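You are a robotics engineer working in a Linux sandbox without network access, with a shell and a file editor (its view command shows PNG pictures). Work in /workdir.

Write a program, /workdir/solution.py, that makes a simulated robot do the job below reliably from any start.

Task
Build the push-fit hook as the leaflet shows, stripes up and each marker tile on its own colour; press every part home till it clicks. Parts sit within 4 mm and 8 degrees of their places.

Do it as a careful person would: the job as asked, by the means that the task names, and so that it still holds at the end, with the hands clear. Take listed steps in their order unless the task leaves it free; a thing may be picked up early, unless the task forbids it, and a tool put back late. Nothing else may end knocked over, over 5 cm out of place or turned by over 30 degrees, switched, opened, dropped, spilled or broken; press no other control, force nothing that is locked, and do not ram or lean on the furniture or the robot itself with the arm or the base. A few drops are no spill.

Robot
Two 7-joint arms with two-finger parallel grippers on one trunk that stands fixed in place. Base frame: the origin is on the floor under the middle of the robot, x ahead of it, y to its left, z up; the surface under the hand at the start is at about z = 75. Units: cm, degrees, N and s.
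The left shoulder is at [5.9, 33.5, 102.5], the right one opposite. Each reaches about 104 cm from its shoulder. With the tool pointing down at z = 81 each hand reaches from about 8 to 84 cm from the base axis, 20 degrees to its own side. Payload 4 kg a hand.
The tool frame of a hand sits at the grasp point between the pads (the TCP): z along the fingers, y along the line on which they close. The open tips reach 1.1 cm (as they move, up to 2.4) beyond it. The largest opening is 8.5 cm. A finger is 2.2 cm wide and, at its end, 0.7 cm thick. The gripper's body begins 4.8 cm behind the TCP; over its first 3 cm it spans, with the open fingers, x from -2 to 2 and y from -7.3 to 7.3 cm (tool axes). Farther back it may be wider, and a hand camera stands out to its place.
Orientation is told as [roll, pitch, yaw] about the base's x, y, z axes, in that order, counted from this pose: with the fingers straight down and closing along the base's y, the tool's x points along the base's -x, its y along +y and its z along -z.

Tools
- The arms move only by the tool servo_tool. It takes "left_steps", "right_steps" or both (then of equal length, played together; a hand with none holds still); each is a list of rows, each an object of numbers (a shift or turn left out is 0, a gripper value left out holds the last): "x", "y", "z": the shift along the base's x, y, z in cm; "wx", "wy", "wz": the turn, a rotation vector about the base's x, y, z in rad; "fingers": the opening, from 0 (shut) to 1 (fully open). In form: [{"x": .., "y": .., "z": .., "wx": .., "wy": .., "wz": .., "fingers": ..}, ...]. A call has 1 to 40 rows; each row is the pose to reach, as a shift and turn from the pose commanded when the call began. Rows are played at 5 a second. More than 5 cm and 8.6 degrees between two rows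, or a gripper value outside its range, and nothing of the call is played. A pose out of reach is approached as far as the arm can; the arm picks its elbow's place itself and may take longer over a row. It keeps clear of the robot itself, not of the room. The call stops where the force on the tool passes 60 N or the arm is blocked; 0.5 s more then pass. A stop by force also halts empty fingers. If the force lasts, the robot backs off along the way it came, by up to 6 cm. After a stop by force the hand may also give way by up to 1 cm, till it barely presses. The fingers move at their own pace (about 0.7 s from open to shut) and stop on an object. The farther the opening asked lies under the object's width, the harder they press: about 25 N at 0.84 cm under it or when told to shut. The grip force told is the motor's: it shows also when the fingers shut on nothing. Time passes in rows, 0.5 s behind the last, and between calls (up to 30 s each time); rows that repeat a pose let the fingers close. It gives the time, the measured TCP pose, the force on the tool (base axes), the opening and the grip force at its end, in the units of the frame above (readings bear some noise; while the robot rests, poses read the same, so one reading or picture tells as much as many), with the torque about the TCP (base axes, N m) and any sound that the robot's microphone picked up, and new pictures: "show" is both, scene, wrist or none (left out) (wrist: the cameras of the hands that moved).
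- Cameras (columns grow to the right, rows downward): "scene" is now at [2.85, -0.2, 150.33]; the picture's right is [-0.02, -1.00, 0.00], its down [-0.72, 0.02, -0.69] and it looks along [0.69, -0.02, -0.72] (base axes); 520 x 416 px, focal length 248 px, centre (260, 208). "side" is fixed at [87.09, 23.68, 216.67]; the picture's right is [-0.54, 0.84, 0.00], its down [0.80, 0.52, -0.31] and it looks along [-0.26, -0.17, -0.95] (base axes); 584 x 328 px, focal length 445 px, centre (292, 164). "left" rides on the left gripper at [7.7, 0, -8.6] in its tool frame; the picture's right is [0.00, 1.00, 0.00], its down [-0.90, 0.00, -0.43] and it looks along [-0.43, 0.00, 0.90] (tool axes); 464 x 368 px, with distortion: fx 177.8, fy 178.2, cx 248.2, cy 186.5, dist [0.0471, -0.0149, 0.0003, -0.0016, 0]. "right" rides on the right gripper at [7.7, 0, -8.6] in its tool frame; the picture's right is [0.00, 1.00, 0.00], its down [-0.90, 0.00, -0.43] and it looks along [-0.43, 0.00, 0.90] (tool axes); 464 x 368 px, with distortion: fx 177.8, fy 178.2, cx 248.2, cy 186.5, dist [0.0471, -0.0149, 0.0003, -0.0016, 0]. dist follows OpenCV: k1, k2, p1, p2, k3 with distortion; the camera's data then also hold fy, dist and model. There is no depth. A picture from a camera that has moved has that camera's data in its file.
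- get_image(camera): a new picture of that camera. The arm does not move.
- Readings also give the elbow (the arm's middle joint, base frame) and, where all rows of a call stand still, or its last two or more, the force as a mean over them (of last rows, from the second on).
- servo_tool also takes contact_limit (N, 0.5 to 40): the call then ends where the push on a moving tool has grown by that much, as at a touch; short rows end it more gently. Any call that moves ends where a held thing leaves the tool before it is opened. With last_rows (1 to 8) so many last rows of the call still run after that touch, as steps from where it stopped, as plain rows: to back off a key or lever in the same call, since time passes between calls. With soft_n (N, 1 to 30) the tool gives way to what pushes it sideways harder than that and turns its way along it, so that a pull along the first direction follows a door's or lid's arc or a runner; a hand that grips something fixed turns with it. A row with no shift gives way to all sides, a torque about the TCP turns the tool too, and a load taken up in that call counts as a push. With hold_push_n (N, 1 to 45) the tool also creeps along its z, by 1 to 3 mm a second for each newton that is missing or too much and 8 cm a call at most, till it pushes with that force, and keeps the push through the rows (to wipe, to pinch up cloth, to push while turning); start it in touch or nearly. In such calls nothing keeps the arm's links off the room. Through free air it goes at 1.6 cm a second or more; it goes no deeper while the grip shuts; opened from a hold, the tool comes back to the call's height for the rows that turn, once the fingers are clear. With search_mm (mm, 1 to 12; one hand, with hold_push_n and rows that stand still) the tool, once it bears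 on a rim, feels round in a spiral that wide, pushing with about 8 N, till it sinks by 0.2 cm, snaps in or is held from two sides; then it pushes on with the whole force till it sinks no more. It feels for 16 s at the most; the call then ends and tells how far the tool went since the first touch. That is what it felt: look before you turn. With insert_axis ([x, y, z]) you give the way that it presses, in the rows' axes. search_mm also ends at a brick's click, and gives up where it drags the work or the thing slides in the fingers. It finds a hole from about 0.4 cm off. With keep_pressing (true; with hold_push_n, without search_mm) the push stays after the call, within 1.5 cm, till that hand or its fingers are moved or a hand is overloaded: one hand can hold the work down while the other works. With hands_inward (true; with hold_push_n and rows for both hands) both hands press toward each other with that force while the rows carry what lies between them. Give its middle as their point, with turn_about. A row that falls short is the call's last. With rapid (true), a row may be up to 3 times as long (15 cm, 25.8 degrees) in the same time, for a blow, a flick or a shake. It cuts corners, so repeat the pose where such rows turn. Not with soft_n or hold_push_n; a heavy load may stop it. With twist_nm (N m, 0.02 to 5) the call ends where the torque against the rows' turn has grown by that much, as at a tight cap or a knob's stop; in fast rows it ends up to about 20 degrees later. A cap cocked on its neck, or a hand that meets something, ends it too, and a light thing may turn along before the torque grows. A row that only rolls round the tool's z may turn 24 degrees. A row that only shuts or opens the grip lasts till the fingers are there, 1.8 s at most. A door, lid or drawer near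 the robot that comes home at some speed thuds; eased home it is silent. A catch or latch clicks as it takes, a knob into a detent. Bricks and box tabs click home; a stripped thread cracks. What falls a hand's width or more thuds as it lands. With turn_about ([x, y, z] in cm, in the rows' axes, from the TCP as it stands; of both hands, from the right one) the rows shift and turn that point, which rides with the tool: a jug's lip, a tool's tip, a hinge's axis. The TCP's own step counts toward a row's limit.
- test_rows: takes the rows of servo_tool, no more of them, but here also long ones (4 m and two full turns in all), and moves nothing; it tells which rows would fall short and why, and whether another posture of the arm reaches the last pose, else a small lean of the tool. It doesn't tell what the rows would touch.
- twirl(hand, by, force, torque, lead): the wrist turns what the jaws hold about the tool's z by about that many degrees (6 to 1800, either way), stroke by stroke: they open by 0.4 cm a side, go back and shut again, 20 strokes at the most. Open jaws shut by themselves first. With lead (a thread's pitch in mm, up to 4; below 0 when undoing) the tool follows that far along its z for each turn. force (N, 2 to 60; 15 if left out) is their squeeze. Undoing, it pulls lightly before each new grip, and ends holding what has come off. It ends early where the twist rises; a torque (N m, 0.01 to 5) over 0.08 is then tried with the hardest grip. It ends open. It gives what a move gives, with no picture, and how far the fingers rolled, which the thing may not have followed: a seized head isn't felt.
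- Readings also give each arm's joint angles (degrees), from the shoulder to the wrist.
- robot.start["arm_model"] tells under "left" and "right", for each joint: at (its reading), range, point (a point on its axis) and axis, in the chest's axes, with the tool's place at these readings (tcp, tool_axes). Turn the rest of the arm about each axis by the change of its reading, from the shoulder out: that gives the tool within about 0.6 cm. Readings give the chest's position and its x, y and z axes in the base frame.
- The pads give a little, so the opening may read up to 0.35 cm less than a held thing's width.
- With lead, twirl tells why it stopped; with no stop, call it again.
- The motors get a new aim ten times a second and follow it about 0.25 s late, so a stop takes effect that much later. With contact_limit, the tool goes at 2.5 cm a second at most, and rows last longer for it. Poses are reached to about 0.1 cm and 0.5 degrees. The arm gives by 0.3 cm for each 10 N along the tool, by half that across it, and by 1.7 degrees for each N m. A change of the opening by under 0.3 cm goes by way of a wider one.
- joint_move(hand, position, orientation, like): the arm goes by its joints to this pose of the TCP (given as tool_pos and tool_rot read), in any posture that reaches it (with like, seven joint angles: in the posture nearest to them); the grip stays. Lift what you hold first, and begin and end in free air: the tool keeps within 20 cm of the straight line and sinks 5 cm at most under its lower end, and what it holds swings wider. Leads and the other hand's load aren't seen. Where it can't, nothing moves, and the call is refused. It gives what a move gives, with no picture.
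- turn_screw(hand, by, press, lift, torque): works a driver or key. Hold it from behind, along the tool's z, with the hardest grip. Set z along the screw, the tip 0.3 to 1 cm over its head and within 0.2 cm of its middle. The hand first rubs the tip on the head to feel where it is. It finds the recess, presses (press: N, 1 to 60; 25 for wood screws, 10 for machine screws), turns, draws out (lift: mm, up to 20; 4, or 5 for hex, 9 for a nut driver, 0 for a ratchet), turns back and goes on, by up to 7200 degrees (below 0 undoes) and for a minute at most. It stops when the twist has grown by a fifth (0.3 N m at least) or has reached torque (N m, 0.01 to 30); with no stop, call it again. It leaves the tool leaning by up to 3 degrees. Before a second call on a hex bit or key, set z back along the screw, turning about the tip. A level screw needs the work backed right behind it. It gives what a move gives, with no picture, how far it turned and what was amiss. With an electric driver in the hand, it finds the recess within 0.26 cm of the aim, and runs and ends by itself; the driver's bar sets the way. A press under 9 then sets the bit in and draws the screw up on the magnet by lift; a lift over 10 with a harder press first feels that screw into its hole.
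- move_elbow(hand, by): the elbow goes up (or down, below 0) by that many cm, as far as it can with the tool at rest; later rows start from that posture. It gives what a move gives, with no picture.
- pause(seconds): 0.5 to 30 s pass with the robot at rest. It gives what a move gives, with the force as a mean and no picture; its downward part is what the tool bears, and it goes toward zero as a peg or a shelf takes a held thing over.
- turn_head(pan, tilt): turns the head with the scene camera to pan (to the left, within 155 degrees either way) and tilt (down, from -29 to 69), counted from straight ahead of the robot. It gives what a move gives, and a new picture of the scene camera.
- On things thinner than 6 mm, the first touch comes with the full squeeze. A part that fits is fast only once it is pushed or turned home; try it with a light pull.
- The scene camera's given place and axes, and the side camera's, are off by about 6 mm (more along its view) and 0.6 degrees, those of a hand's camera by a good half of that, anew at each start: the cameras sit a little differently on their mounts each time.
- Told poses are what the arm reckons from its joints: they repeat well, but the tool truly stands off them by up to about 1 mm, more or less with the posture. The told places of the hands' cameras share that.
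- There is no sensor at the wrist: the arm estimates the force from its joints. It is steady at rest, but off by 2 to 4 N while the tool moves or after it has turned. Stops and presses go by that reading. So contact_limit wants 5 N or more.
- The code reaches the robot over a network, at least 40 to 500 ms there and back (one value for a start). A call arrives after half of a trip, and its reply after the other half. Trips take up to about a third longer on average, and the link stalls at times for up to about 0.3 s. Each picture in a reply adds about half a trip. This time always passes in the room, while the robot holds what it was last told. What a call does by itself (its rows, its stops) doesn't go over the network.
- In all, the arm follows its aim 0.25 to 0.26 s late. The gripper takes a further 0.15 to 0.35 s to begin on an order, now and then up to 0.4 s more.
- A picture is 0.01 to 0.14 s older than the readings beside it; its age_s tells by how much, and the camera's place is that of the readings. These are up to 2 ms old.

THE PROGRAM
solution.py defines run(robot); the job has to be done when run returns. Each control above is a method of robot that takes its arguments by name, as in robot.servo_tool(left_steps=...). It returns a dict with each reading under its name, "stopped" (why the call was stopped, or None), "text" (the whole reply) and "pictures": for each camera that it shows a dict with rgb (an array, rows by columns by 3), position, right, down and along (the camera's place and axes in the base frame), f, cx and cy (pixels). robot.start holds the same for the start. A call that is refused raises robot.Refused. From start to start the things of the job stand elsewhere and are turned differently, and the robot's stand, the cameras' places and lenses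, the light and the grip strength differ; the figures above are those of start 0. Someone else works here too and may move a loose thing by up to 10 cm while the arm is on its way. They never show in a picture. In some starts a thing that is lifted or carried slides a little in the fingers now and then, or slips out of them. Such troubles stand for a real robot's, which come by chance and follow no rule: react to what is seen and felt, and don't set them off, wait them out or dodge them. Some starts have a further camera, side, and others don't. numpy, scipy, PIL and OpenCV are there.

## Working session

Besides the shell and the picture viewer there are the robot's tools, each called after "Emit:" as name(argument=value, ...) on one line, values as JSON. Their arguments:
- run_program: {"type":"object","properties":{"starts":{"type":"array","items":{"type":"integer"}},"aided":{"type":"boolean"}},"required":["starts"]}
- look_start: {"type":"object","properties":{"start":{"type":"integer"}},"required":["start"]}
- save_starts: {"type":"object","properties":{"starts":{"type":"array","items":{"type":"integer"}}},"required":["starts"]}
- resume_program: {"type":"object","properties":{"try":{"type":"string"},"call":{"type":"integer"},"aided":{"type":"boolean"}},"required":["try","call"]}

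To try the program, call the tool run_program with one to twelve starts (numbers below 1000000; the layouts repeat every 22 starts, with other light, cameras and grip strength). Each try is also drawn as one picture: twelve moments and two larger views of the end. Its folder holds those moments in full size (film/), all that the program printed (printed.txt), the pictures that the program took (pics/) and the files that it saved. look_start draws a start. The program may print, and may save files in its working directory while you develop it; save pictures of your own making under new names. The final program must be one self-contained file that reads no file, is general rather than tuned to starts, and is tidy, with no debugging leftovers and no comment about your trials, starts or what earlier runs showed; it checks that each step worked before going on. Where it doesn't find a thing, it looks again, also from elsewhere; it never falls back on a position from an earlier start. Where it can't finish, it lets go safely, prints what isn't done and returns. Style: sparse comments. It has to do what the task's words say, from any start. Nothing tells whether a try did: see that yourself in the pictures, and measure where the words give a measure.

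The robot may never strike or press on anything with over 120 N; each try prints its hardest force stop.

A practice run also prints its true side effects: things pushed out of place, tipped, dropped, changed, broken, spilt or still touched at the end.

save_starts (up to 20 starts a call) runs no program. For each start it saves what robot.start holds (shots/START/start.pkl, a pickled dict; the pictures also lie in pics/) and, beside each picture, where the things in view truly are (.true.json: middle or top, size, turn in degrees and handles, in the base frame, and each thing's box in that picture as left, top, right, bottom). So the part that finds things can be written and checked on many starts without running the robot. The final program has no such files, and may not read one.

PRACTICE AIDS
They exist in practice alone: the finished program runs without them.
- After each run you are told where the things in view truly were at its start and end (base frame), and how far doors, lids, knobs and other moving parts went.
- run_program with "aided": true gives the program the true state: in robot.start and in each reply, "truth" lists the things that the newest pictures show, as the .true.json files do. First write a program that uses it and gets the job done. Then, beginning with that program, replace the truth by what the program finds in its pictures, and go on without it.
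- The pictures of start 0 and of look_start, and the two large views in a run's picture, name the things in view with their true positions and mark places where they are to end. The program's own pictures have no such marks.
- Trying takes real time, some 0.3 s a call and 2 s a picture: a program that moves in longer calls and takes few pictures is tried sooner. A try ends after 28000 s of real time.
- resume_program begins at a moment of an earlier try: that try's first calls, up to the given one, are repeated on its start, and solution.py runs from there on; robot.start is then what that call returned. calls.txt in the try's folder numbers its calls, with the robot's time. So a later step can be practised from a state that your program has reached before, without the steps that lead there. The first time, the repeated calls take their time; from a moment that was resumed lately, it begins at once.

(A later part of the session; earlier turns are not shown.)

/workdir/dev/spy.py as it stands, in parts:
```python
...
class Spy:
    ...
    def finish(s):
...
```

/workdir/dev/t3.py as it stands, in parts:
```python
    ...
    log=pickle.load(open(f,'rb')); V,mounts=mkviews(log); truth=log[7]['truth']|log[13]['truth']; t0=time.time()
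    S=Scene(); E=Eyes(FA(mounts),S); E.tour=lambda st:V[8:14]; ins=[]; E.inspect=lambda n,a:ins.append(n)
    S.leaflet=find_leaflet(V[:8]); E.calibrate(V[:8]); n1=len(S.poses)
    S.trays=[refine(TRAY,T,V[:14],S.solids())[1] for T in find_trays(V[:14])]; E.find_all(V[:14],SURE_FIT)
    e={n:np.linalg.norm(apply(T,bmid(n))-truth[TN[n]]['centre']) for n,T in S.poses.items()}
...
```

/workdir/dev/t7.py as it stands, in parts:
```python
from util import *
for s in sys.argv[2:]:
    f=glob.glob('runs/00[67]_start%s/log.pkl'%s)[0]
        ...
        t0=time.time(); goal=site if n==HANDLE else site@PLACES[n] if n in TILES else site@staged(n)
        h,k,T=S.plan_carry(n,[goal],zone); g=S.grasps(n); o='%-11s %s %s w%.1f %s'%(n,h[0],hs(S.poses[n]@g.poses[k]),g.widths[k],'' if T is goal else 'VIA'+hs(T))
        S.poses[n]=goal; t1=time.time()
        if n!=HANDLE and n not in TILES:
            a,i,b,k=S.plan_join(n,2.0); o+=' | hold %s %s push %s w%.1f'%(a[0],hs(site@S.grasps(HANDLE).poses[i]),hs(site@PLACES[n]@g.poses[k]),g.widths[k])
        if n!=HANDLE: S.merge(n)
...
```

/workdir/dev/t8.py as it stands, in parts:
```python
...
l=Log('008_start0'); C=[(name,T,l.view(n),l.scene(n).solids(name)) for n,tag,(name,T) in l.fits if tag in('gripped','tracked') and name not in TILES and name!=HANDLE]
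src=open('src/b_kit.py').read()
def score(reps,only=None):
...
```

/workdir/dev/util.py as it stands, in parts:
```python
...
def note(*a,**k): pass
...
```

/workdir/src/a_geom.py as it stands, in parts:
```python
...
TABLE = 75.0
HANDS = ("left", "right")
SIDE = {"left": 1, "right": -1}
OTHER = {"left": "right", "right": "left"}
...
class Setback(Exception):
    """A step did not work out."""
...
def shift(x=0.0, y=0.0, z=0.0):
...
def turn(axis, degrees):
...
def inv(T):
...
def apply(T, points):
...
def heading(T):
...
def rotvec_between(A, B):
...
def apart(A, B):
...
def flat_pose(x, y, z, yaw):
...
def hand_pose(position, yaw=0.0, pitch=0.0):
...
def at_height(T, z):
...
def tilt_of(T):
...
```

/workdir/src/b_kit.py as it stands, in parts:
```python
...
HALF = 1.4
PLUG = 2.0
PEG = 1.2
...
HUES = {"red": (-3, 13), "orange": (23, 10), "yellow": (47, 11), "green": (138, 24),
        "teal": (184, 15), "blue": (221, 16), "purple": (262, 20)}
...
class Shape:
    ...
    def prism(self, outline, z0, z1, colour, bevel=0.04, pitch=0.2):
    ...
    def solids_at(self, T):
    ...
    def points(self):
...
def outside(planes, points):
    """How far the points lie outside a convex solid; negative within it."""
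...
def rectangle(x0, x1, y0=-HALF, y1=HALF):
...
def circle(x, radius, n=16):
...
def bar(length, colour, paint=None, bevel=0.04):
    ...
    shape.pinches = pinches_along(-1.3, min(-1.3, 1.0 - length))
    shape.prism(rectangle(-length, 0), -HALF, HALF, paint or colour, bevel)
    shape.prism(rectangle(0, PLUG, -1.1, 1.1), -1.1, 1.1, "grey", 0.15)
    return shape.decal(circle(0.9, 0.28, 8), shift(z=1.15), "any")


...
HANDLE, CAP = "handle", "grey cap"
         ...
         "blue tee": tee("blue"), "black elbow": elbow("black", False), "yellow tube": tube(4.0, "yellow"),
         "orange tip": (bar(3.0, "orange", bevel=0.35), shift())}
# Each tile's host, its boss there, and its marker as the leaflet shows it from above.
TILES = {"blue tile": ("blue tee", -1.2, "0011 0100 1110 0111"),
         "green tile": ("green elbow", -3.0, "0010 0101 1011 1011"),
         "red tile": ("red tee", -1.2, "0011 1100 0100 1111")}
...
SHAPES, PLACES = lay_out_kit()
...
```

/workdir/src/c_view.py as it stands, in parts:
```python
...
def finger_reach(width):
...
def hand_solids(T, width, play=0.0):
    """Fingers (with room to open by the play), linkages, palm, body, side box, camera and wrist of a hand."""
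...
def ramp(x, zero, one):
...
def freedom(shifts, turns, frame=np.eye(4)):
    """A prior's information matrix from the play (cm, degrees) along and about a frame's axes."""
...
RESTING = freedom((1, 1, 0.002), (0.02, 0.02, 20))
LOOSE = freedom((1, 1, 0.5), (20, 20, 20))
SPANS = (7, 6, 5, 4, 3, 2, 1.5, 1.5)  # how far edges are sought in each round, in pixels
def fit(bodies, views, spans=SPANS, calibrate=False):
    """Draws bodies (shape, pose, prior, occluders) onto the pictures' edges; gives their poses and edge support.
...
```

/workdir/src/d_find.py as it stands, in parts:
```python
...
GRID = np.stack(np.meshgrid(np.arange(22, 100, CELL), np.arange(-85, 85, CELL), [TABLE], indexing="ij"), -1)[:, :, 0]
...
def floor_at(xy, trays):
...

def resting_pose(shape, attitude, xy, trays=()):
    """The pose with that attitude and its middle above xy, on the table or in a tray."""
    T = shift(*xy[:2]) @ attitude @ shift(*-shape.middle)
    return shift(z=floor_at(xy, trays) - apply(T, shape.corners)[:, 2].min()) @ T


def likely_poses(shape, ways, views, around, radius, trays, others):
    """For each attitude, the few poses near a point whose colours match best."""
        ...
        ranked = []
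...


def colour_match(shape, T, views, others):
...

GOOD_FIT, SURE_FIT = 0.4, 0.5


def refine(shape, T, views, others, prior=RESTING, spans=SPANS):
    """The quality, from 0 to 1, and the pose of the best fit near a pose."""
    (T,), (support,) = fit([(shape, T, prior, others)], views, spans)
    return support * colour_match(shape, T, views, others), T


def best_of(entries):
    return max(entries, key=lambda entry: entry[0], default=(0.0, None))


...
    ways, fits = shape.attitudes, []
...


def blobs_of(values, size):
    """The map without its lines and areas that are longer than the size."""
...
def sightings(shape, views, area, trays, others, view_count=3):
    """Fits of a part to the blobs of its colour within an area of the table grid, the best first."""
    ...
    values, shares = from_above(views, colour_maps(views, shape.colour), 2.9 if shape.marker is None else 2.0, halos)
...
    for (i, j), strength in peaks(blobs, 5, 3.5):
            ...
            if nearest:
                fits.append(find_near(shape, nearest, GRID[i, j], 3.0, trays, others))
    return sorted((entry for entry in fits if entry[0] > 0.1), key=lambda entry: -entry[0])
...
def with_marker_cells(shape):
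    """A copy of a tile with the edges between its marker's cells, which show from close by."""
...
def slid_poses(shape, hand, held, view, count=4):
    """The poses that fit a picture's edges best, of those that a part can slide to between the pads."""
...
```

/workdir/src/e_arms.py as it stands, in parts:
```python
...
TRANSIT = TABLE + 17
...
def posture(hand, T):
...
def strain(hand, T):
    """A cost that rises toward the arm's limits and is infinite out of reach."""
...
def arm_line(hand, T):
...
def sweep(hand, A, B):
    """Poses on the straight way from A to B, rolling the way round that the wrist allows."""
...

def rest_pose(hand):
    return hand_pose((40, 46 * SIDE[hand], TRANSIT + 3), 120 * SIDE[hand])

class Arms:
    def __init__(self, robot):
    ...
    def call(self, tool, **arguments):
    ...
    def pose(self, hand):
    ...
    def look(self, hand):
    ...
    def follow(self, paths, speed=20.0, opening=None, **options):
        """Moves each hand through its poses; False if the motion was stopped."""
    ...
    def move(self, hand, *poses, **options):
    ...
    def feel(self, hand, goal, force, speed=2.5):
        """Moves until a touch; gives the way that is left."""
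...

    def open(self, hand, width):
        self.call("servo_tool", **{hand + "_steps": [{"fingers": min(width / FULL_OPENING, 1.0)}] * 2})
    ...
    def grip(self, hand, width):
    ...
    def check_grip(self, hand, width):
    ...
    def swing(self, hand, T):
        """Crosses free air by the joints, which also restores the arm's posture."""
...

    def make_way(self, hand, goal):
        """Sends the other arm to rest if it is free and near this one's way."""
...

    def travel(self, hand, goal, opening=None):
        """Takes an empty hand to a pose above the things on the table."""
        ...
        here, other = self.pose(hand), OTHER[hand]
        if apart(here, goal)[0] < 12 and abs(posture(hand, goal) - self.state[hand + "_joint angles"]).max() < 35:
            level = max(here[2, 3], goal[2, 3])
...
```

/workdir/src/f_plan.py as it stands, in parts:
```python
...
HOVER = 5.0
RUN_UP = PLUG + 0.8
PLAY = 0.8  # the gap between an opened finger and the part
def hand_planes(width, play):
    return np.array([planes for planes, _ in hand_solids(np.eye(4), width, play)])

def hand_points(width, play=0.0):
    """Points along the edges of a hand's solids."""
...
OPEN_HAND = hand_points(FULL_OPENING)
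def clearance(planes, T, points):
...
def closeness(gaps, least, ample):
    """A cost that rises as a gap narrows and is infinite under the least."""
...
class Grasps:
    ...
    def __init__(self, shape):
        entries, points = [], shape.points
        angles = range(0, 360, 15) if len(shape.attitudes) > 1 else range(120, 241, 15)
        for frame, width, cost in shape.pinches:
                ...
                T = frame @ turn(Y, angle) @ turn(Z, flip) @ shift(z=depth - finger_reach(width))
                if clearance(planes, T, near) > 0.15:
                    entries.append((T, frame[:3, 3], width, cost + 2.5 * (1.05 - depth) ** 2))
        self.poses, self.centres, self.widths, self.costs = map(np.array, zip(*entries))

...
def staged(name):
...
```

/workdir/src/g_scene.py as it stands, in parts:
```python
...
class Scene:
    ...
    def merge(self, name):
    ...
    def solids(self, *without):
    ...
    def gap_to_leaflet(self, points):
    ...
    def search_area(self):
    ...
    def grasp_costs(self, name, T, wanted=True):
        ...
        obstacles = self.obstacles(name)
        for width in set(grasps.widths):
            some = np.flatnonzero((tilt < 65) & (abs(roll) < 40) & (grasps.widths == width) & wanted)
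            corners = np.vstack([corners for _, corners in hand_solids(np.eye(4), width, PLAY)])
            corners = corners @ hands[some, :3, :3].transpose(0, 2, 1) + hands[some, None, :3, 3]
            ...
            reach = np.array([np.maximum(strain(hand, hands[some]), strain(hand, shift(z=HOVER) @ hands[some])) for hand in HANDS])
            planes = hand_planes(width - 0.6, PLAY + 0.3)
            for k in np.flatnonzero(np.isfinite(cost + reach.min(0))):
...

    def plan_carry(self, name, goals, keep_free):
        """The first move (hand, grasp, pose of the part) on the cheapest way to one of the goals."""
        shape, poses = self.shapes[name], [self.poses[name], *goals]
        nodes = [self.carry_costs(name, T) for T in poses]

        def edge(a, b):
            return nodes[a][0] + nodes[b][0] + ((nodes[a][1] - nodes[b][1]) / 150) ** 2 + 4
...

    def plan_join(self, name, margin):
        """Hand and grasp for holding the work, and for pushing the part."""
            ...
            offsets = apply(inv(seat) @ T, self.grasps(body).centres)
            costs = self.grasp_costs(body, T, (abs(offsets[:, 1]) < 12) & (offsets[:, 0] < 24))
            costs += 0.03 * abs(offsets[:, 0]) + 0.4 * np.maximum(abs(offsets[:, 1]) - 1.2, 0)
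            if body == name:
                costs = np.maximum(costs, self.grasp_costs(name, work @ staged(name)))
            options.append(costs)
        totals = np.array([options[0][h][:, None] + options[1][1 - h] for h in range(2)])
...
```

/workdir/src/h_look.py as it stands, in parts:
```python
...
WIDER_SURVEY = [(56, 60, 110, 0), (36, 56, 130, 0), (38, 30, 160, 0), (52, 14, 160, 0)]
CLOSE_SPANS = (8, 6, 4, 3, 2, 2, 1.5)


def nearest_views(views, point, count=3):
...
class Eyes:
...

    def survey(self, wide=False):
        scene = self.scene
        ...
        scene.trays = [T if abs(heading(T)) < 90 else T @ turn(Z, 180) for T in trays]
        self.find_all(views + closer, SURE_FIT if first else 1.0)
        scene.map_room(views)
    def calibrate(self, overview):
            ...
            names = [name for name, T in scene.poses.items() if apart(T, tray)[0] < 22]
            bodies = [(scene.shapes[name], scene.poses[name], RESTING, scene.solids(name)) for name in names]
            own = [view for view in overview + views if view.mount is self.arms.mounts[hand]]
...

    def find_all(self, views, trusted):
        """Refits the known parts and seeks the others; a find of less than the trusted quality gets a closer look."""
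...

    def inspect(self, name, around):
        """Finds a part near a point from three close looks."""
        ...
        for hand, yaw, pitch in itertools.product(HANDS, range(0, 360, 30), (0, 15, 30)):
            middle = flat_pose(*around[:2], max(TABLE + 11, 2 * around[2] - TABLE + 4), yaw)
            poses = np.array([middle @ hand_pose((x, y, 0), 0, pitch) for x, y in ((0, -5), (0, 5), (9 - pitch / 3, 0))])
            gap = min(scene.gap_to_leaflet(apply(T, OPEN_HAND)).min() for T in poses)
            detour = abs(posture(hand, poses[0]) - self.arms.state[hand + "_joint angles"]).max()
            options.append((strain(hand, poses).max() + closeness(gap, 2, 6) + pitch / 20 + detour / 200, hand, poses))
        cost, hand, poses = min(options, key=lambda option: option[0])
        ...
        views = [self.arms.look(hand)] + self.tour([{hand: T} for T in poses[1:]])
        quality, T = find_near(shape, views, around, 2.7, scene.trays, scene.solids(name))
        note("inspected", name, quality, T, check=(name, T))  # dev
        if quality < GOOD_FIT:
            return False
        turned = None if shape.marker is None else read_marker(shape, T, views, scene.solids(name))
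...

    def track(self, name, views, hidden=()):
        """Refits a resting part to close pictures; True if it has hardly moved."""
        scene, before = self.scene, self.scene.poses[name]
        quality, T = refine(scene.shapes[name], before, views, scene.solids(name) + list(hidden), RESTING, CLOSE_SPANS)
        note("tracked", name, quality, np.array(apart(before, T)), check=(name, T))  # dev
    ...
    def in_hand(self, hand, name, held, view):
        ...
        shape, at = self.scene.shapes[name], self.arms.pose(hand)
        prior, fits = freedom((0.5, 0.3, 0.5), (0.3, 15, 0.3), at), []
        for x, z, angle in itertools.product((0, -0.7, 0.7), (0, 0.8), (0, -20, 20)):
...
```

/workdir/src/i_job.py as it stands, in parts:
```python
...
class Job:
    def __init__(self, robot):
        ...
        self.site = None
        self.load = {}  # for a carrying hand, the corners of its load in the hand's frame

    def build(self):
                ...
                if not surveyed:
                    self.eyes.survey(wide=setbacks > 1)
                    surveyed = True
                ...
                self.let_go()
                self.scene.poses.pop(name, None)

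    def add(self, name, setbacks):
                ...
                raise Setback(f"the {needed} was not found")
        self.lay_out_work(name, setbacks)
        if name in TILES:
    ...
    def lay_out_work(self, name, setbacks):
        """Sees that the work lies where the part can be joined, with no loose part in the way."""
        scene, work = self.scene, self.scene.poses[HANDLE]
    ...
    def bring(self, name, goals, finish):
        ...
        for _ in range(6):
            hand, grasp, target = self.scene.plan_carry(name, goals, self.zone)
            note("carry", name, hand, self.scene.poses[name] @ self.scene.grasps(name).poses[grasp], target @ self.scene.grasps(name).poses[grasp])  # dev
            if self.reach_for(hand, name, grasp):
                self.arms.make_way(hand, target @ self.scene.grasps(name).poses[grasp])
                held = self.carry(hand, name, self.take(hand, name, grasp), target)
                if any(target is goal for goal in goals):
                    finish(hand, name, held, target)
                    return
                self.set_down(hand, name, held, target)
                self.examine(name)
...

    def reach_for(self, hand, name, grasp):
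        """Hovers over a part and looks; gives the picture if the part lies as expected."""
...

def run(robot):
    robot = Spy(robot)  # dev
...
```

```bash
cd /workdir && python - <<'E'
def sub(f,*pairs):
    s=open(f).read()
    for a,b in zip(pairs[::2],pairs[1::2]):
        if isinstance(a,tuple):
            i=s.index(a[0]); j=s.index(a[1],i) if a[1] else len(s); s=s[:i]+b+s[j:]
        else:
            assert a in s,(f,a); s=s.replace(a,b)
    open(f,'w').write(s)
import inspect
open('dev/ed.py','w').write('''def sub(f,*pairs):
    import glob
    f=glob.glob('/workdir/src/%s_*.py'%f)[0]; s=open(f).read()
    for a,b in zip(pairs[::2],pairs[1::2]):
        if isinstance(a,tuple):
            i=s.index(a[0]); j=s.index(a[1],i) if a[1] else len(s); s=s[:i]+b+s[j:]
        else:
            assert a in s,(f,a); s=s.replace(a,b)
    open(f,'w').write(s)
''')
sub('src/b_kit.py','rectangle(0, PLUG, -1.1, 1.1), -1.1, 1.1,','rectangle(0, PLUG - 0.03, -1.06, 1.06), -1.06, 1.06,','circle(0.9, 0.28, 8), shift(z=1.15)','circle(1.0, 0.28, 8), shift(z=1.1)','bevel=0.35','bevel=0.4',
"    shape.prism(rectangle(-length, 0), -HALF","    if length + PLUG < 7:\n        shape.pinches.append((flat_pose((PLUG - length) / 2, 0.35, 0, 90), length + PLUG, 4.0))\n    shape.prism(rectangle(-length, 0), -HALF")
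sub('src/d_find.py',
('def resting_pose','def likely_poses'),'''def resting_pose(shape, attitude, xy, trays=()):
    """The pose with that attitude and its middle above xy, raised off the table or tray as the attitude is."""
    T = shift(*xy[:2]) @ attitude @ shift(*-shape.middle)
    return shift(z=floor_at(xy, trays) + attitude[2, 3] - apply(T, shape.corners)[:, 2].min()) @ T


''',
"GOOD_FIT, SURE_FIT = 0.4, 0.5\n",'''GOOD_FIT, SURE_FIT = 0.4, 0.63
LEANING = [turn(X, tilt) @ turn(Z, yaw) for tilt, step in ((25, 60), (55, 30), (90, 30), (125, 30), (155, 60))
           for yaw in range(0, 360, step)]
''',
("    return support * colour_match","def best_of"),'''    core = apply(T, shape.middle + 0.6 * (shape.points[::9] - shape.middle))
    overlap = sum((outside(planes, core) < -0.2).mean() for planes, _ in others)
    return support * colour_match(shape, T, views, others) * ramp(overlap, 0.2, 0.02), T


''',
("def find_near","def blobs_of"),'''def polish(shape, fits, views, others):
    """More fits around the best ones: ribs and inner edges can catch a fit one step off."""
    more = []
    for _, T in sorted(fits, key=lambda entry: -entry[0])[:2]:
        middle = apply(T, shape.middle)
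        seeds = [shift(*middle) @ turn(Z, angle) @ shift(*-middle) @ T for angle in (-8, 8)]
        seeds += [T @ shift(step) for step in (-0.8, 0.8) if abs(T[2, 0]) < 0.01]
        more += [refine(shape, seed, views, others) for seed in seeds]
    return fits + more


def find_near(shape, views, around, radius, trays, others):
    """The best fit of a part that lies by itself near a point."""
    ways, fits = shape.attitudes, []
    for group in ([ways[:1], ways[1:]] if shape.marker is None else [ways]):
        if group and best_of(fits)[0] < SURE_FIT:
            seeds = likely_poses(shape, group, views, around, radius, trays, others)
            found = polish(shape, [refine(shape, T, views, others) for T in seeds], views, others)
            fits += [(quality - 0.02 * (tilt_of(T) > 5), T) for quality, T in found]
    return best_of(fits)


def find_closely(shape, views, around, trays, others):
    """The best fit of a part near a point, also if it leans on something or lies on top of it."""
    def freely(seed):
        quality, T = refine(shape, seed, views, others, LOOSE, np.geomspace(9, 1.5, 14))
        return quality - 0.04, T

    fits = [find_near(shape, views, around, 3.0, trays, others)]
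    loose = freely(fits[0][1])
    if apart(loose[1], fits[0][1])[1] > 4 or abs(loose[1][2, 3] - fits[0][1][2, 3]) > 0.35:
        fits.append(loose)
    for group in ([shift(z=2 * HALF) @ way for way in shape.attitudes], LEANING):
        if best_of(fits)[0] < SURE_FIT and len(shape.attitudes) > 1:
            fits += map(freely, likely_poses(shape, group, views, around, 3.0, trays, others))
    return best_of(fits)


''',
"find_near(shape, nearest, GRID[i, j], 3.0, trays, others)","find_near(shape, nearest, GRID[i, j], max(3.0, 0.45 * size), trays, others)",
"    blobs, fits = blobs_of(values, min(np.ptp(shape.corners, axis=0).max() + 4, 15)) * area, []","    size = min(np.ptp(shape.corners, axis=0).max(), 11)\n    blobs, fits = blobs_of(values, size + 4) * area, []")
sub('src/e_arms.py',
('def rest_pose','class Arms'),'',
('    def make_way','    def travel'),'''    def detour(self, hand, T):
        """The largest turn of a joint that it takes to reach one or many poses."""
        return abs(posture(hand, T).T - self.state[hand + "_joint angles"]).max(-1)

    def rest(self, hand):
        poses = np.array([hand_pose((44, 46 * SIDE[hand], TRANSIT), yaw) for yaw in range(0, 360, 20)])
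        self.swing(hand, poses[(self.detour(hand, poses) + 20 * strain(hand, poses)).argmin()])

    def make_way(self, hand, *goals):
        """Sends the other arm to rest if it is free and near this one's way."""
        other, poses = OTHER[hand], [self.pose(hand), *goals]
        mine = np.vstack([[*arm_line(hand, T), T[:3, 3]] for A, B in zip(poses, goals) for T in sweep(hand, A, B)])
        theirs = np.vstack([arm_line(other, self.pose(other)), self.pose(other)[:3, 3]])
        if other not in self.gripping and cKDTree(mine[:, :2]).query(theirs[:, :2])[0].min() < 24:
            self.rest(other)

''',
'abs(posture(hand, goal) - self.state[hand + "_joint angles"]).max() < 35','self.detour(hand, goal) < 35',
'    def open(self','''    def settle(self, hand, goal):
        """Moves slowly, and again while a remainder is left."""
        for _ in range(3):
            distance, angle = apart(self.pose(hand), goal)
            if distance > 0.04 or angle > 0.4:
                self.move(hand, goal, speed=6)

    def open(self''')
sub('src/f_plan.py',
"                    entries.append((T, frame[:3, 3], width, cost + 2.5 * (1.05 - depth) ** 2))\n        self.poses, self.centres, self.widths, self.costs =",
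"                    entries += [(T, frame[:3, 3], width, play, cost + 2.5 * (1.05 - depth) ** 2 + 4 * (PLAY - play))\n                                for play in plays]\n        self.poses, self.centres, self.widths, self.plays, self.costs =",
"        angles = range(0, 360, 15) if len(shape.attitudes) > 1 else range(120, 241, 15)","        angles, plays = (range(0, 360, 15), (PLAY, 0.35)) if len(shape.attitudes) > 1 else (range(120, 241, 15), (PLAY,))",
"clearance(planes, T, near) > 0.15","clearance(planes, T, near) > 0.12")
sub('src/g_scene.py',
"for width in set(grasps.widths):","for width, play in set(zip(grasps.widths, grasps.plays)):",
"(grasps.widths == width) & wanted)","(grasps.widths == width) & (grasps.plays == play) & wanted)",
"hand_solids(np.eye(4), width, PLAY)","hand_solids(np.eye(4), width, play)","width - 0.6, PLAY + 0.3","width - 0.6, play + 0.3",
"def plan_carry(self, name, goals, keep_free):","def plan_carry(self, name, goals, keep_free, detour):",
"        def edge(a, b):","        nodes[0][0][:] += [detour(hand, poses[0] @ self.grasps(name).poses) / 400 for hand in HANDS]\n\n        def edge(a, b):",
"for T in poses]\n\n        nodes[0]","for T in poses]\n        nodes[0]",
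"def plan_join(self, name, margin):","def plan_join(self, name, margin, detour):",
"            options.append(costs)","            options.append(costs + [detour(hand, T @ self.grasps(body).poses) / 600 for hand in HANDS])",
"(abs(offsets[:, 1]) < 12) & (offsets[:, 0] < 24))","(abs(offsets[:, 1]) < 12) & (offsets[:, 0] < 24)\n                                     & (self.grasps(body).costs < 1.7))")
sub('src/h_look.py',
"CLOSE_SPANS = (8, 6, 4, 3, 2, 2, 1.5)\n","",
"def survey(self, wide=False):","def survey(self, doubted, wide):",
"self.find_all(views + closer, SURE_FIT if first else 1.0)","self.find_all(views + closer, None if first else doubted, SURE_FIT if first else 1.0)",
("    def find_all","    def inspect"),'''    def find_all(self, views, doubted, trusted):
        """Refits the known parts and seeks the others; a find of less than the trusted quality gets a closer look."""
        scene, last_seen = self.scene, {}
        for name in list(scene.poses):
            last_seen[name] = scene.middle(name)
            quality, T = refine(scene.shapes[name], scene.poses.pop(name), nearest_views(views, last_seen[name]), scene.solids())
            if quality > 0.48 and name != doubted:
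                scene.poses[name] = T
        for name in sorted(scene.shapes, key=lambda name: (name not in last_seen, scene.shapes[name].colour not in HUES)):
            shape = scene.shapes[name]
            if name in scene.poses or name in last_seen and self.inspect(name, last_seen[name], SURE_FIT - 0.1):
                continue
            for quality, T in sightings(shape, views, scene.search_area(), scene.trays, scene.solids())[:3]:
                note("sighting", name, quality, T, check=(name, T))  # dev
                if quality > trusted:
                    scene.poses[name] = T
                if quality > trusted or self.inspect(name, apply(T, shape.middle)):
                    break

''',
"def inspect(self, name, around):","def inspect(self, name, around, least=GOOD_FIT):",
"max(TABLE + 11, 2 * around[2] - TABLE + 4)","np.clip(2 * around[2] - TABLE + 4, TABLE + 11, TABLE + 16)",
'''            detour = abs(posture(hand, poses[0]) - self.arms.state[hand + "_joint angles"]).max()
            options.append((strain(hand, poses).max() + closeness(gap, 2, 6) + pitch / 20 + detour / 200, hand, poses))''',
'''            cost = strain(hand, poses).max() + closeness(gap, 2, 6) + pitch / 20 + self.arms.detour(hand, poses[0]) / 200
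            options.append((cost, hand, poses))''',
"find_near(shape, views, around, 2.7, scene.trays, scene.solids(name))","find_closely(shape, views, around, scene.trays, scene.solids(name))",
"        if quality < GOOD_FIT:\n            return False","        if quality < least:\n            return False",
"def track(self, name, views, hidden=()):","def track(self, name, views):","scene.solids(name) + list(hidden), RESTING, CLOSE_SPANS)","scene.solids(name))",
("        prior, fits = freedom(",None),'''        shape = shape if shape.marker is None else with_marker_cells(shape)
        prior = freedom((0.5, 0.3, 0.5), (0.3, 15, 0.3), at)
        bodies = [(shape, T, prior, ()) for T in [at @ held] + slid_poses(shape, at, held, view)]
        poses, support = fit(bodies, [view], (2.5, 2, 1.5, 1.5))
        support[0] += 0.04
        T = poses[support.argmax()]
        note("in hand", name, support.max(), support.argmax(), (inv(at) @ T)[:3, 3] - held[:3, 3], np.degrees(rotvec_between(held, inv(at) @ T))[1], check=(name, T))  # dev
        return inv(at) @ T if support.max() > GOOD_FIT else held
''')
sub('src/i_job.py',
"self.load = {}  # for a carrying hand, the corners of its load in the hand's frame","self.held = {}  # for a gripping hand, the part and its pose in the hand's frame",
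"self.eyes.survey(wide=setbacks > 1)","self.eyes.survey(name, wide=setbacks > 1)",
"                self.scene.poses.pop(name, None)\n","",
("        self.lay_out_work(name, setbacks)","        \"\"\"Sees that"),'''        if not self.is_entered(name):
            self.lay_out_work(name)
            if name in TILES:
                self.read_tile(name)
                self.bring(name, [scene.poses[HANDLE] @ PLACES[name]], self.insert_tile)
            else:
                self.bring(name, [scene.poses[HANDLE] @ staged(name)], self.set_down)
        if name not in TILES:
            self.join(name, 1.7 + 0.2 * min(setbacks, 4))
        elif not self.arms.clicked:
            self.press_tile(name)
        self.check_seat(name)
        scene.merge(name)
        self.built.append(self.to_come.pop(0))
        self.arms.clicked = False

    def is_entered(self, name):
        """Whether a part already lies on the way into its place."""
        offset = inv(self.scene.poses[HANDLE] @ PLACES[name]) @ self.scene.poses[name]
        x, y, z = offset[:3, 3]
        if name in TILES:
            return np.hypot(x, y) < 0.5 and z < PEG - 0.4 and abs(heading(offset)) < 6 and tilt_of(offset) < 15
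        return -RUN_UP - 0.6 < x < 0.4 and np.hypot(y, z) < 0.6 and apart(offset, np.eye(4))[1] < 8

    def check_seat(self, name):
        """Looks at a part that has clicked, from the hand that hovers over it."""
        scene = self.scene
        seat = scene.poses[HANDLE] @ PLACES[name]
        view = self.arms.look(min(HANDS, key=lambda hand: apart(self.arms.pose(hand), seat @ shift(-2))[0]))
        scene.poses[name] = seat
        self.eyes.track(HANDLE, [view])
        scene.poses[name] = seat = scene.poses[HANDLE] @ PLACES[name]
        self.eyes.track(name, [view])
        distance, angle = apart(scene.poses[name], seat)
        if distance > 0.4 or angle > 8:
            raise Setback(f"it sits {distance:.1f} cm and {angle:.0f} degrees off its place")

    def lay_out_work(self, name):
''',
"plan_carry(name, goals, self.zone)","plan_carry(name, goals, self.zone, self.arms.detour)",
'''            if self.reach_for(hand, name, grasp):
                self.arms.make_way(hand, target @ self.scene.grasps(name).poses[grasp])
                held = self.carry(hand, name, self.take(hand, name, grasp), target)
''','''            self.arms.make_way(hand, *(T @ self.scene.grasps(name).poses[grasp] for T in (self.scene.poses[name], target)))
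            if self.eyes.track(name, [self.hover(hand, name, grasp)]):
                self.take(hand, name, grasp)
                self.carry(hand, target)
''',
"finish(hand, name, held, target)","finish(hand, target)","self.set_down(hand, name, held, target)","self.set_down(hand, target)",
("    def reach_for","def run(robot)"),'''    def hover(self, hand, name, grasp):
        """Brings the opened hand over a grasp and takes a picture."""
        grasps = self.scene.grasps(name)
        above = shift(z=HOVER) @ self.scene.poses[name] @ grasps.poses[grasp]
        self.arms.travel(hand, above, grasps.widths[grasp] + 2 * grasps.plays[grasp])
        return self.arms.look(hand)

    def take(self, hand, name, grasp):
        arms, grasps = self.arms, self.scene.grasps(name)
        goal = self.scene.poses[name] @ grasps.poses[grasp]
        arms.follow({hand: [shift(z=HOVER - 1.5) @ goal, goal]}, contact_limit=8)
        if apart(arms.pose(hand), goal)[0] > 0.3:
            raise Setback(f"the {hand} hand met something on its way down to the {name}")
        arms.grip(hand, grasps.widths[grasp])
        self.held[hand] = name, inv(grasps.poses[grasp])

    def carry(self, hand, target):
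        """Lifts the held part clear of what lies on its way and stops over the target."""
        arms, scene, width, (name, held) = self.arms, self.scene, self.arms.width(hand), self.held[hand]
        path = sweep(hand, arms.pose(hand), target @ inv(held))
        body = np.vstack([apply(held, scene.shapes[name].corners), hand_points(width)[::3]])
        swept, obstacles = np.vstack([apply(T, body)[:, :2] for T in path]), scene.obstacles(name)
        level = obstacles[cKDTree(swept).query(obstacles[:, :2])[0] < 3, 2].max(initial=TABLE + 1) + 2.0
        path = [shift(z=max(level - apply(T, body)[:, 2].min(), 2.0)) @ T for T in path]
        arms.move(hand, path[0], speed=8)
        arms.check_grip(hand, width)
        arms.move(hand, *path[1:])
        arms.check_grip(hand, width)

    def look_in_hand(self, hand):
        view = self.arms.look(hand)
        self.held[hand] = self.held[hand][0], self.eyes.in_hand(hand, *self.held[hand], view)
        return view

    def set_down(self, hand, target):
        self.look_in_hand(hand)
        arms, width, (name, held) = self.arms, self.arms.width(hand), self.held[hand]
        goal = target @ inv(held)
        arms.move(hand, at_height(goal, max(arms.pose(hand)[2, 3], goal[2, 3] + 1)))
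        left = arms.feel(hand, shift(z=-0.15) @ goal, 7)
        note("set down", left)  # dev
        arms.check_grip(hand, width)
        self.release(hand)
        self.scene.poses[name] = target
        if left > 1.0:
            self.examine(name)

    def release(self, *hands):
        arms = self.arms
        for hand in hands:
            if hand in self.held:
                name, held = self.held.pop(hand)
                self.scene.poses[name] = arms.pose(hand) @ held
            arms.open(hand, arms.width(hand) + 2 * PLAY)
        if HANDLE in self.scene.poses:
            work = self.scene.poses[HANDLE]
            if tilt_of(work) < 10:
                self.scene.poses[HANDLE] = flat_pose(*work[:2, 3], TABLE + HALF, heading(work))
        arms.follow({hand: [shift(z=HOVER) @ arms.pose(hand)] for hand in hands}, speed=10)

    def let_go(self):
        """Puts down what is carried, opens the hands and raises them."""
        arms = self.arms
        for hand, (name, held) in self.held.items():
            height = apply(arms.pose(hand) @ held, self.scene.shapes[name].corners)[:, 2].min() - TABLE
            if arms.width(hand) > 0.5 and height > 0.4:
                arms.feel(hand, shift(z=-height) @ arms.pose(hand), 7)
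        if arms.gripping:
            self.release(*arms.gripping)
        low = [hand for hand in HANDS if arms.pose(hand)[2, 3] < TRANSIT - 1]
        if low:
            arms.follow({hand: [at_height(arms.pose(hand), TRANSIT)] for hand in low})

    def join(self, name, margin):
        """One hand holds the work while the other slides the part's plug home and tries it with a light pull."""
        arms, scene = self.arms, self.scene
        holder, hold, pusher, push = scene.plan_join(name, margin, arms.detour)
        note("join", holder, scene.poses[HANDLE] @ scene.grasps(HANDLE).poses[hold], scene.poses[name] @ scene.grasps(name).poses[push])  # dev
        self.eyes.track(HANDLE, [self.hover(holder, HANDLE, hold)])
        self.take(holder, HANDLE, hold)
        view = self.hover(pusher, name, push)
        self.eyes.track(name, [view])
        self.eyes.track(HANDLE, [view])
        self.take(pusher, name, push)
        T = arms.pose(pusher) @ self.held[pusher][1]
        T = flat_pose(*T[:2, 3], TABLE + HALF, heading(T))
        quality, seen = refine(SHAPES[name], T, [arms.look(pusher)], scene.solids(name), GRIPPED, SPANS[3:])
        note("gripped", quality, (inv(T) @ seen)[:3, 3], check=(name, seen))  # dev
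        held = inv(arms.pose(pusher)) @ (seen if quality > GOOD_FIT else T)
        self.held = {pusher: (name, held), holder: (HANDLE, inv(arms.pose(holder)) @ scene.poses[HANDLE])}
        seat = scene.poses[HANDLE] @ PLACES[name]

        def gap():
            return -(inv(arms.pose(holder) @ self.held[holder][1] @ PLACES[name]) @ arms.pose(pusher) @ held)[0, 3]

        def advance(distance, **options):
            arms.follow({pusher: [shift(*distance * seat[:3, 0]) @ arms.pose(pusher)]}, 2.5, **options)
            note("advance", distance, gap(), arms.clicked, *(np.dot(arms.state[h + "_wrist_force"], seat[:3, 0]) for h in (pusher, holder)))  # dev

        for sideways, up in ((0, 0), (0.15, 0), (-0.15, 0), (0, 0.12), (0.3, 0), (-0.3, 0)):
            if gap() > PLUG - 0.7:
                arms.move(pusher, seat @ shift(-PLUG - 0.4, sideways, up) @ inv(held), speed=3)
                advance(PLUG - 0.2, contact_limit=9)
        if gap() > PLUG - 0.7:
            raise Setback("the plug does not enter the socket")
        overshoot = -gap()
        for stroke in (gap() + 1.0, 0.7, 0.7, 0.7, 0.7):
            if not arms.clicked:
                advance(stroke)
                overshoot += stroke
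        advance(-max(overshoot, 0) - 0.7)
        if not arms.clicked or gap() > 0.55:
            arms.clicked = False
            advance(gap() - RUN_UP, contact_limit=9)
            raise Setback("the joint did not click home")
        self.release(pusher, holder)

    def aim_tile(self, hand, target):
        """The hand's pose with the held tile seated, from one picture of the tile and its boss."""
        arms, scene, (name, held) = self.arms, self.scene, self.held[hand]
        goal = target @ inv(held)
        arms.move(hand, shift(*-1.2 * goal[:2, 0], PEG + 2.0) @ goal)
        view, host = self.look_in_hand(hand), TILES[name][0]
        scene.poses[name] = arms.pose(hand) @ self.held[hand][1]
        self.eyes.track(HANDLE, [view])
        around = [s for part in self.built if part != host for s in SHAPES[part].solids_at(scene.poses[HANDLE] @ PLACES[part])]
        _, T = refine(SHAPES[host], scene.poses[HANDLE] @ PLACES[host], [view], around + scene.solids(HANDLE), GRIPPED, SPANS[4:])
        note("host", _, (T - scene.poses[HANDLE] @ PLACES[host])[:3, 3] @ goal[:3, :3])  # dev
        return T @ inv(PLACES[host]) @ PLACES[name] @ inv(self.held[hand][1])

    def insert_tile(self, hand, target):
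        arms, width = self.arms, self.arms.width(hand)

        def height():
            note("peg", (arms.pose(hand) - goal)[:3, 3] @ goal[:3, :3], arms.clicked, np.array(arms.state[hand + "_wrist_force"]))  # dev
            return arms.pose(hand)[2, 3] - goal[2, 3]

        for _ in range(3):
            goal = self.aim_tile(hand, target)
            arms.settle(hand, shift(z=PEG + 0.4) @ goal)
            arms.feel(hand, shift(z=PEG - 0.6) @ goal, 6, 1.0)
            if height() > PEG - 0.45:
                arms.call("servo_tool", **{hand + "_steps": [{}] * 5}, hold_push_n=10, search_mm=4, insert_axis=[0, 0, -1])
                note("search", arms.state["text"].split("\\n")[-2:])  # dev
            arms.check_grip(hand, width)
            if arms.clicked or height() < PEG - 0.55:
                break
            arms.move(hand, shift(z=1.0) @ arms.pose(hand), speed=5)
        else:
            raise Setback("the peg does not enter its hole")
        for stroke in (height() + 0.3, 0.3):
            if not arms.clicked:
                arms.feel(hand, shift(z=-stroke) @ arms.pose(hand), 15, 1.5)
        height()  # dev
        self.release(hand)

    def press_tile(self, name):
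        """Presses a tile that stands in its hole with the closed fingertips."""
        arms, top, options = self.arms, (self.scene.poses[HANDLE] @ PLACES[name])[:3, 3] + 0.6 * Z, []
        for hand, yaw, pitch in itertools.product(HANDS, range(0, 360, 30), (0, 15)):
            T = hand_pose(top, yaw, pitch) @ shift(z=-finger_reach(0))
            gap = self.scene.gap_to_leaflet(apply(T, OPEN_HAND)).min()
            options.append((strain(hand, T) + closeness(gap, 2, 6) + pitch / 5 + arms.detour(hand, T) / 200, hand, T))
        _, hand, T = min(options, key=lambda option: option[0])
        arms.travel(hand, shift(z=3) @ T, 0.3)
        for force in (12, 25):
            if not arms.clicked:
                arms.feel(hand, shift(z=-1.0) @ T, force, 1.5)
        arms.follow({hand: [shift(z=HOVER) @ T]}, 10)
        arms.open(hand, 5.0)
        if not arms.clicked:
            raise Setback("the tile did not click home")


''')
E
sed -i 's/E.inspect=lambda n,a:/E.inspect=lambda n,*a:/; s/E.find_all(V\[:14\],SURE_FIT)/E.find_all(V[:14],None,SURE_FIT)/' dev/t3.py; sed -i 's/S.plan_carry(n,\[goal\],zone)/S.plan_carry(n,[goal],zone,D)/; s/S.plan_join(n,2.0)/S.plan_join(n,1.7,D)/; s/^for s in sys/D=lambda h,T:np.zeros(len(T))\nfor s in sys/' dev/t7.py
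export OMP_NUM_THREADS=1; (python dev/t3.py 0 > tmp/o0.txt &  python dev/t3.py 1 > tmp/o1.txt; wait); cat tmp/o0.txt tmp/o1.txt; python dev/t7.py 1 12 | tail -6 | cut -c1-140; python dev/build.py dev ATTEMPTS=4
```

```text
006_start15 8 inspect ['green tile', 'grey cap', 'grey cap', 'grey cap'] bad {} mean 0.073 22s
007_start1/ 8 inspect ['blue tile', 'green tile', 'green tile', 'grey cap', 'grey cap', 'grey cap'] bad {} mean 0.088 23s
007_start12 8 inspect ['grey cap', 'grey cap', 'grey cap'] bad {} mean 0.096 21s
007_start17 8 inspect ['grey cap', 'grey cap', 'grey cap'] bad {} mean 0.118 21s
007_start4/ 8 inspect ['grey cap', 'grey cap', 'grey cap'] bad {} mean 0.098 20s
007_start9/ 8 inspect ['green tile', 'red tile', 'red tile', 'grey cap', 'grey cap', 'grey cap'] bad {} mean 0.092 24s
006_start3/ 8 inspect ['blue tile', 'green tile', 'green tile', 'green tile', 'grey cap', 'grey cap'] bad {} mean 0.123 26s
007_start11 8 inspect ['grey cap', 'grey cap'] bad {} mean 0.132 22s
007_start14 8 inspect ['green tile', 'grey cap', 'grey cap', 'grey cap'] bad {} mean 0.091 20s
007_start21 8 inspect ['green tile', 'grey cap', 'grey cap', 'grey cap'] bad {} mean 0.090 23s
007_start5/ 8 inspect ['grey cap', 'grey cap', 'grey cap'] bad {} mean 0.116 23s
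  yellow tube l (65.8 37.9 78.1 y178 p-0 r-0) w2.8  | hold r (61.4 -8.6 78.0 y-180 p-15 r-0) push (51.3 -2.0 77.7 y90 p0 r0) w2.8 0.2 1.5s
  orange tip  l (65.0 44.4 78.1 y178 p0 r-0) w2.8  | hold r (54.1 -8.6 77.7 y-180 p0 r0) push (51.3 2.0 78.1 y90 p30 r0) w2.8 0.2 1.7s
  grey cap    l (63.6 50.8 78.1 y178 p0 r-0) w2.8  | hold r (68.0 2.5 78.0 y90 p-15 r0) push (68.0 27.3 77.7 y90 p0 r0) w2.8 0.1 0.6s
  blue tile   r (78.2 -9.5 78.1 y-180 p15 r0) w2.8  0.1 0.0s
  green tile  r (54.4 -22.1 78.1 y-169 p-15 r-0) w2.8  0.1 0.0s
  red tile    r (51.0 -29.7 78.1 y-90 p-15 r-0) w2.8  0.1 0.0s
1735 lines
```

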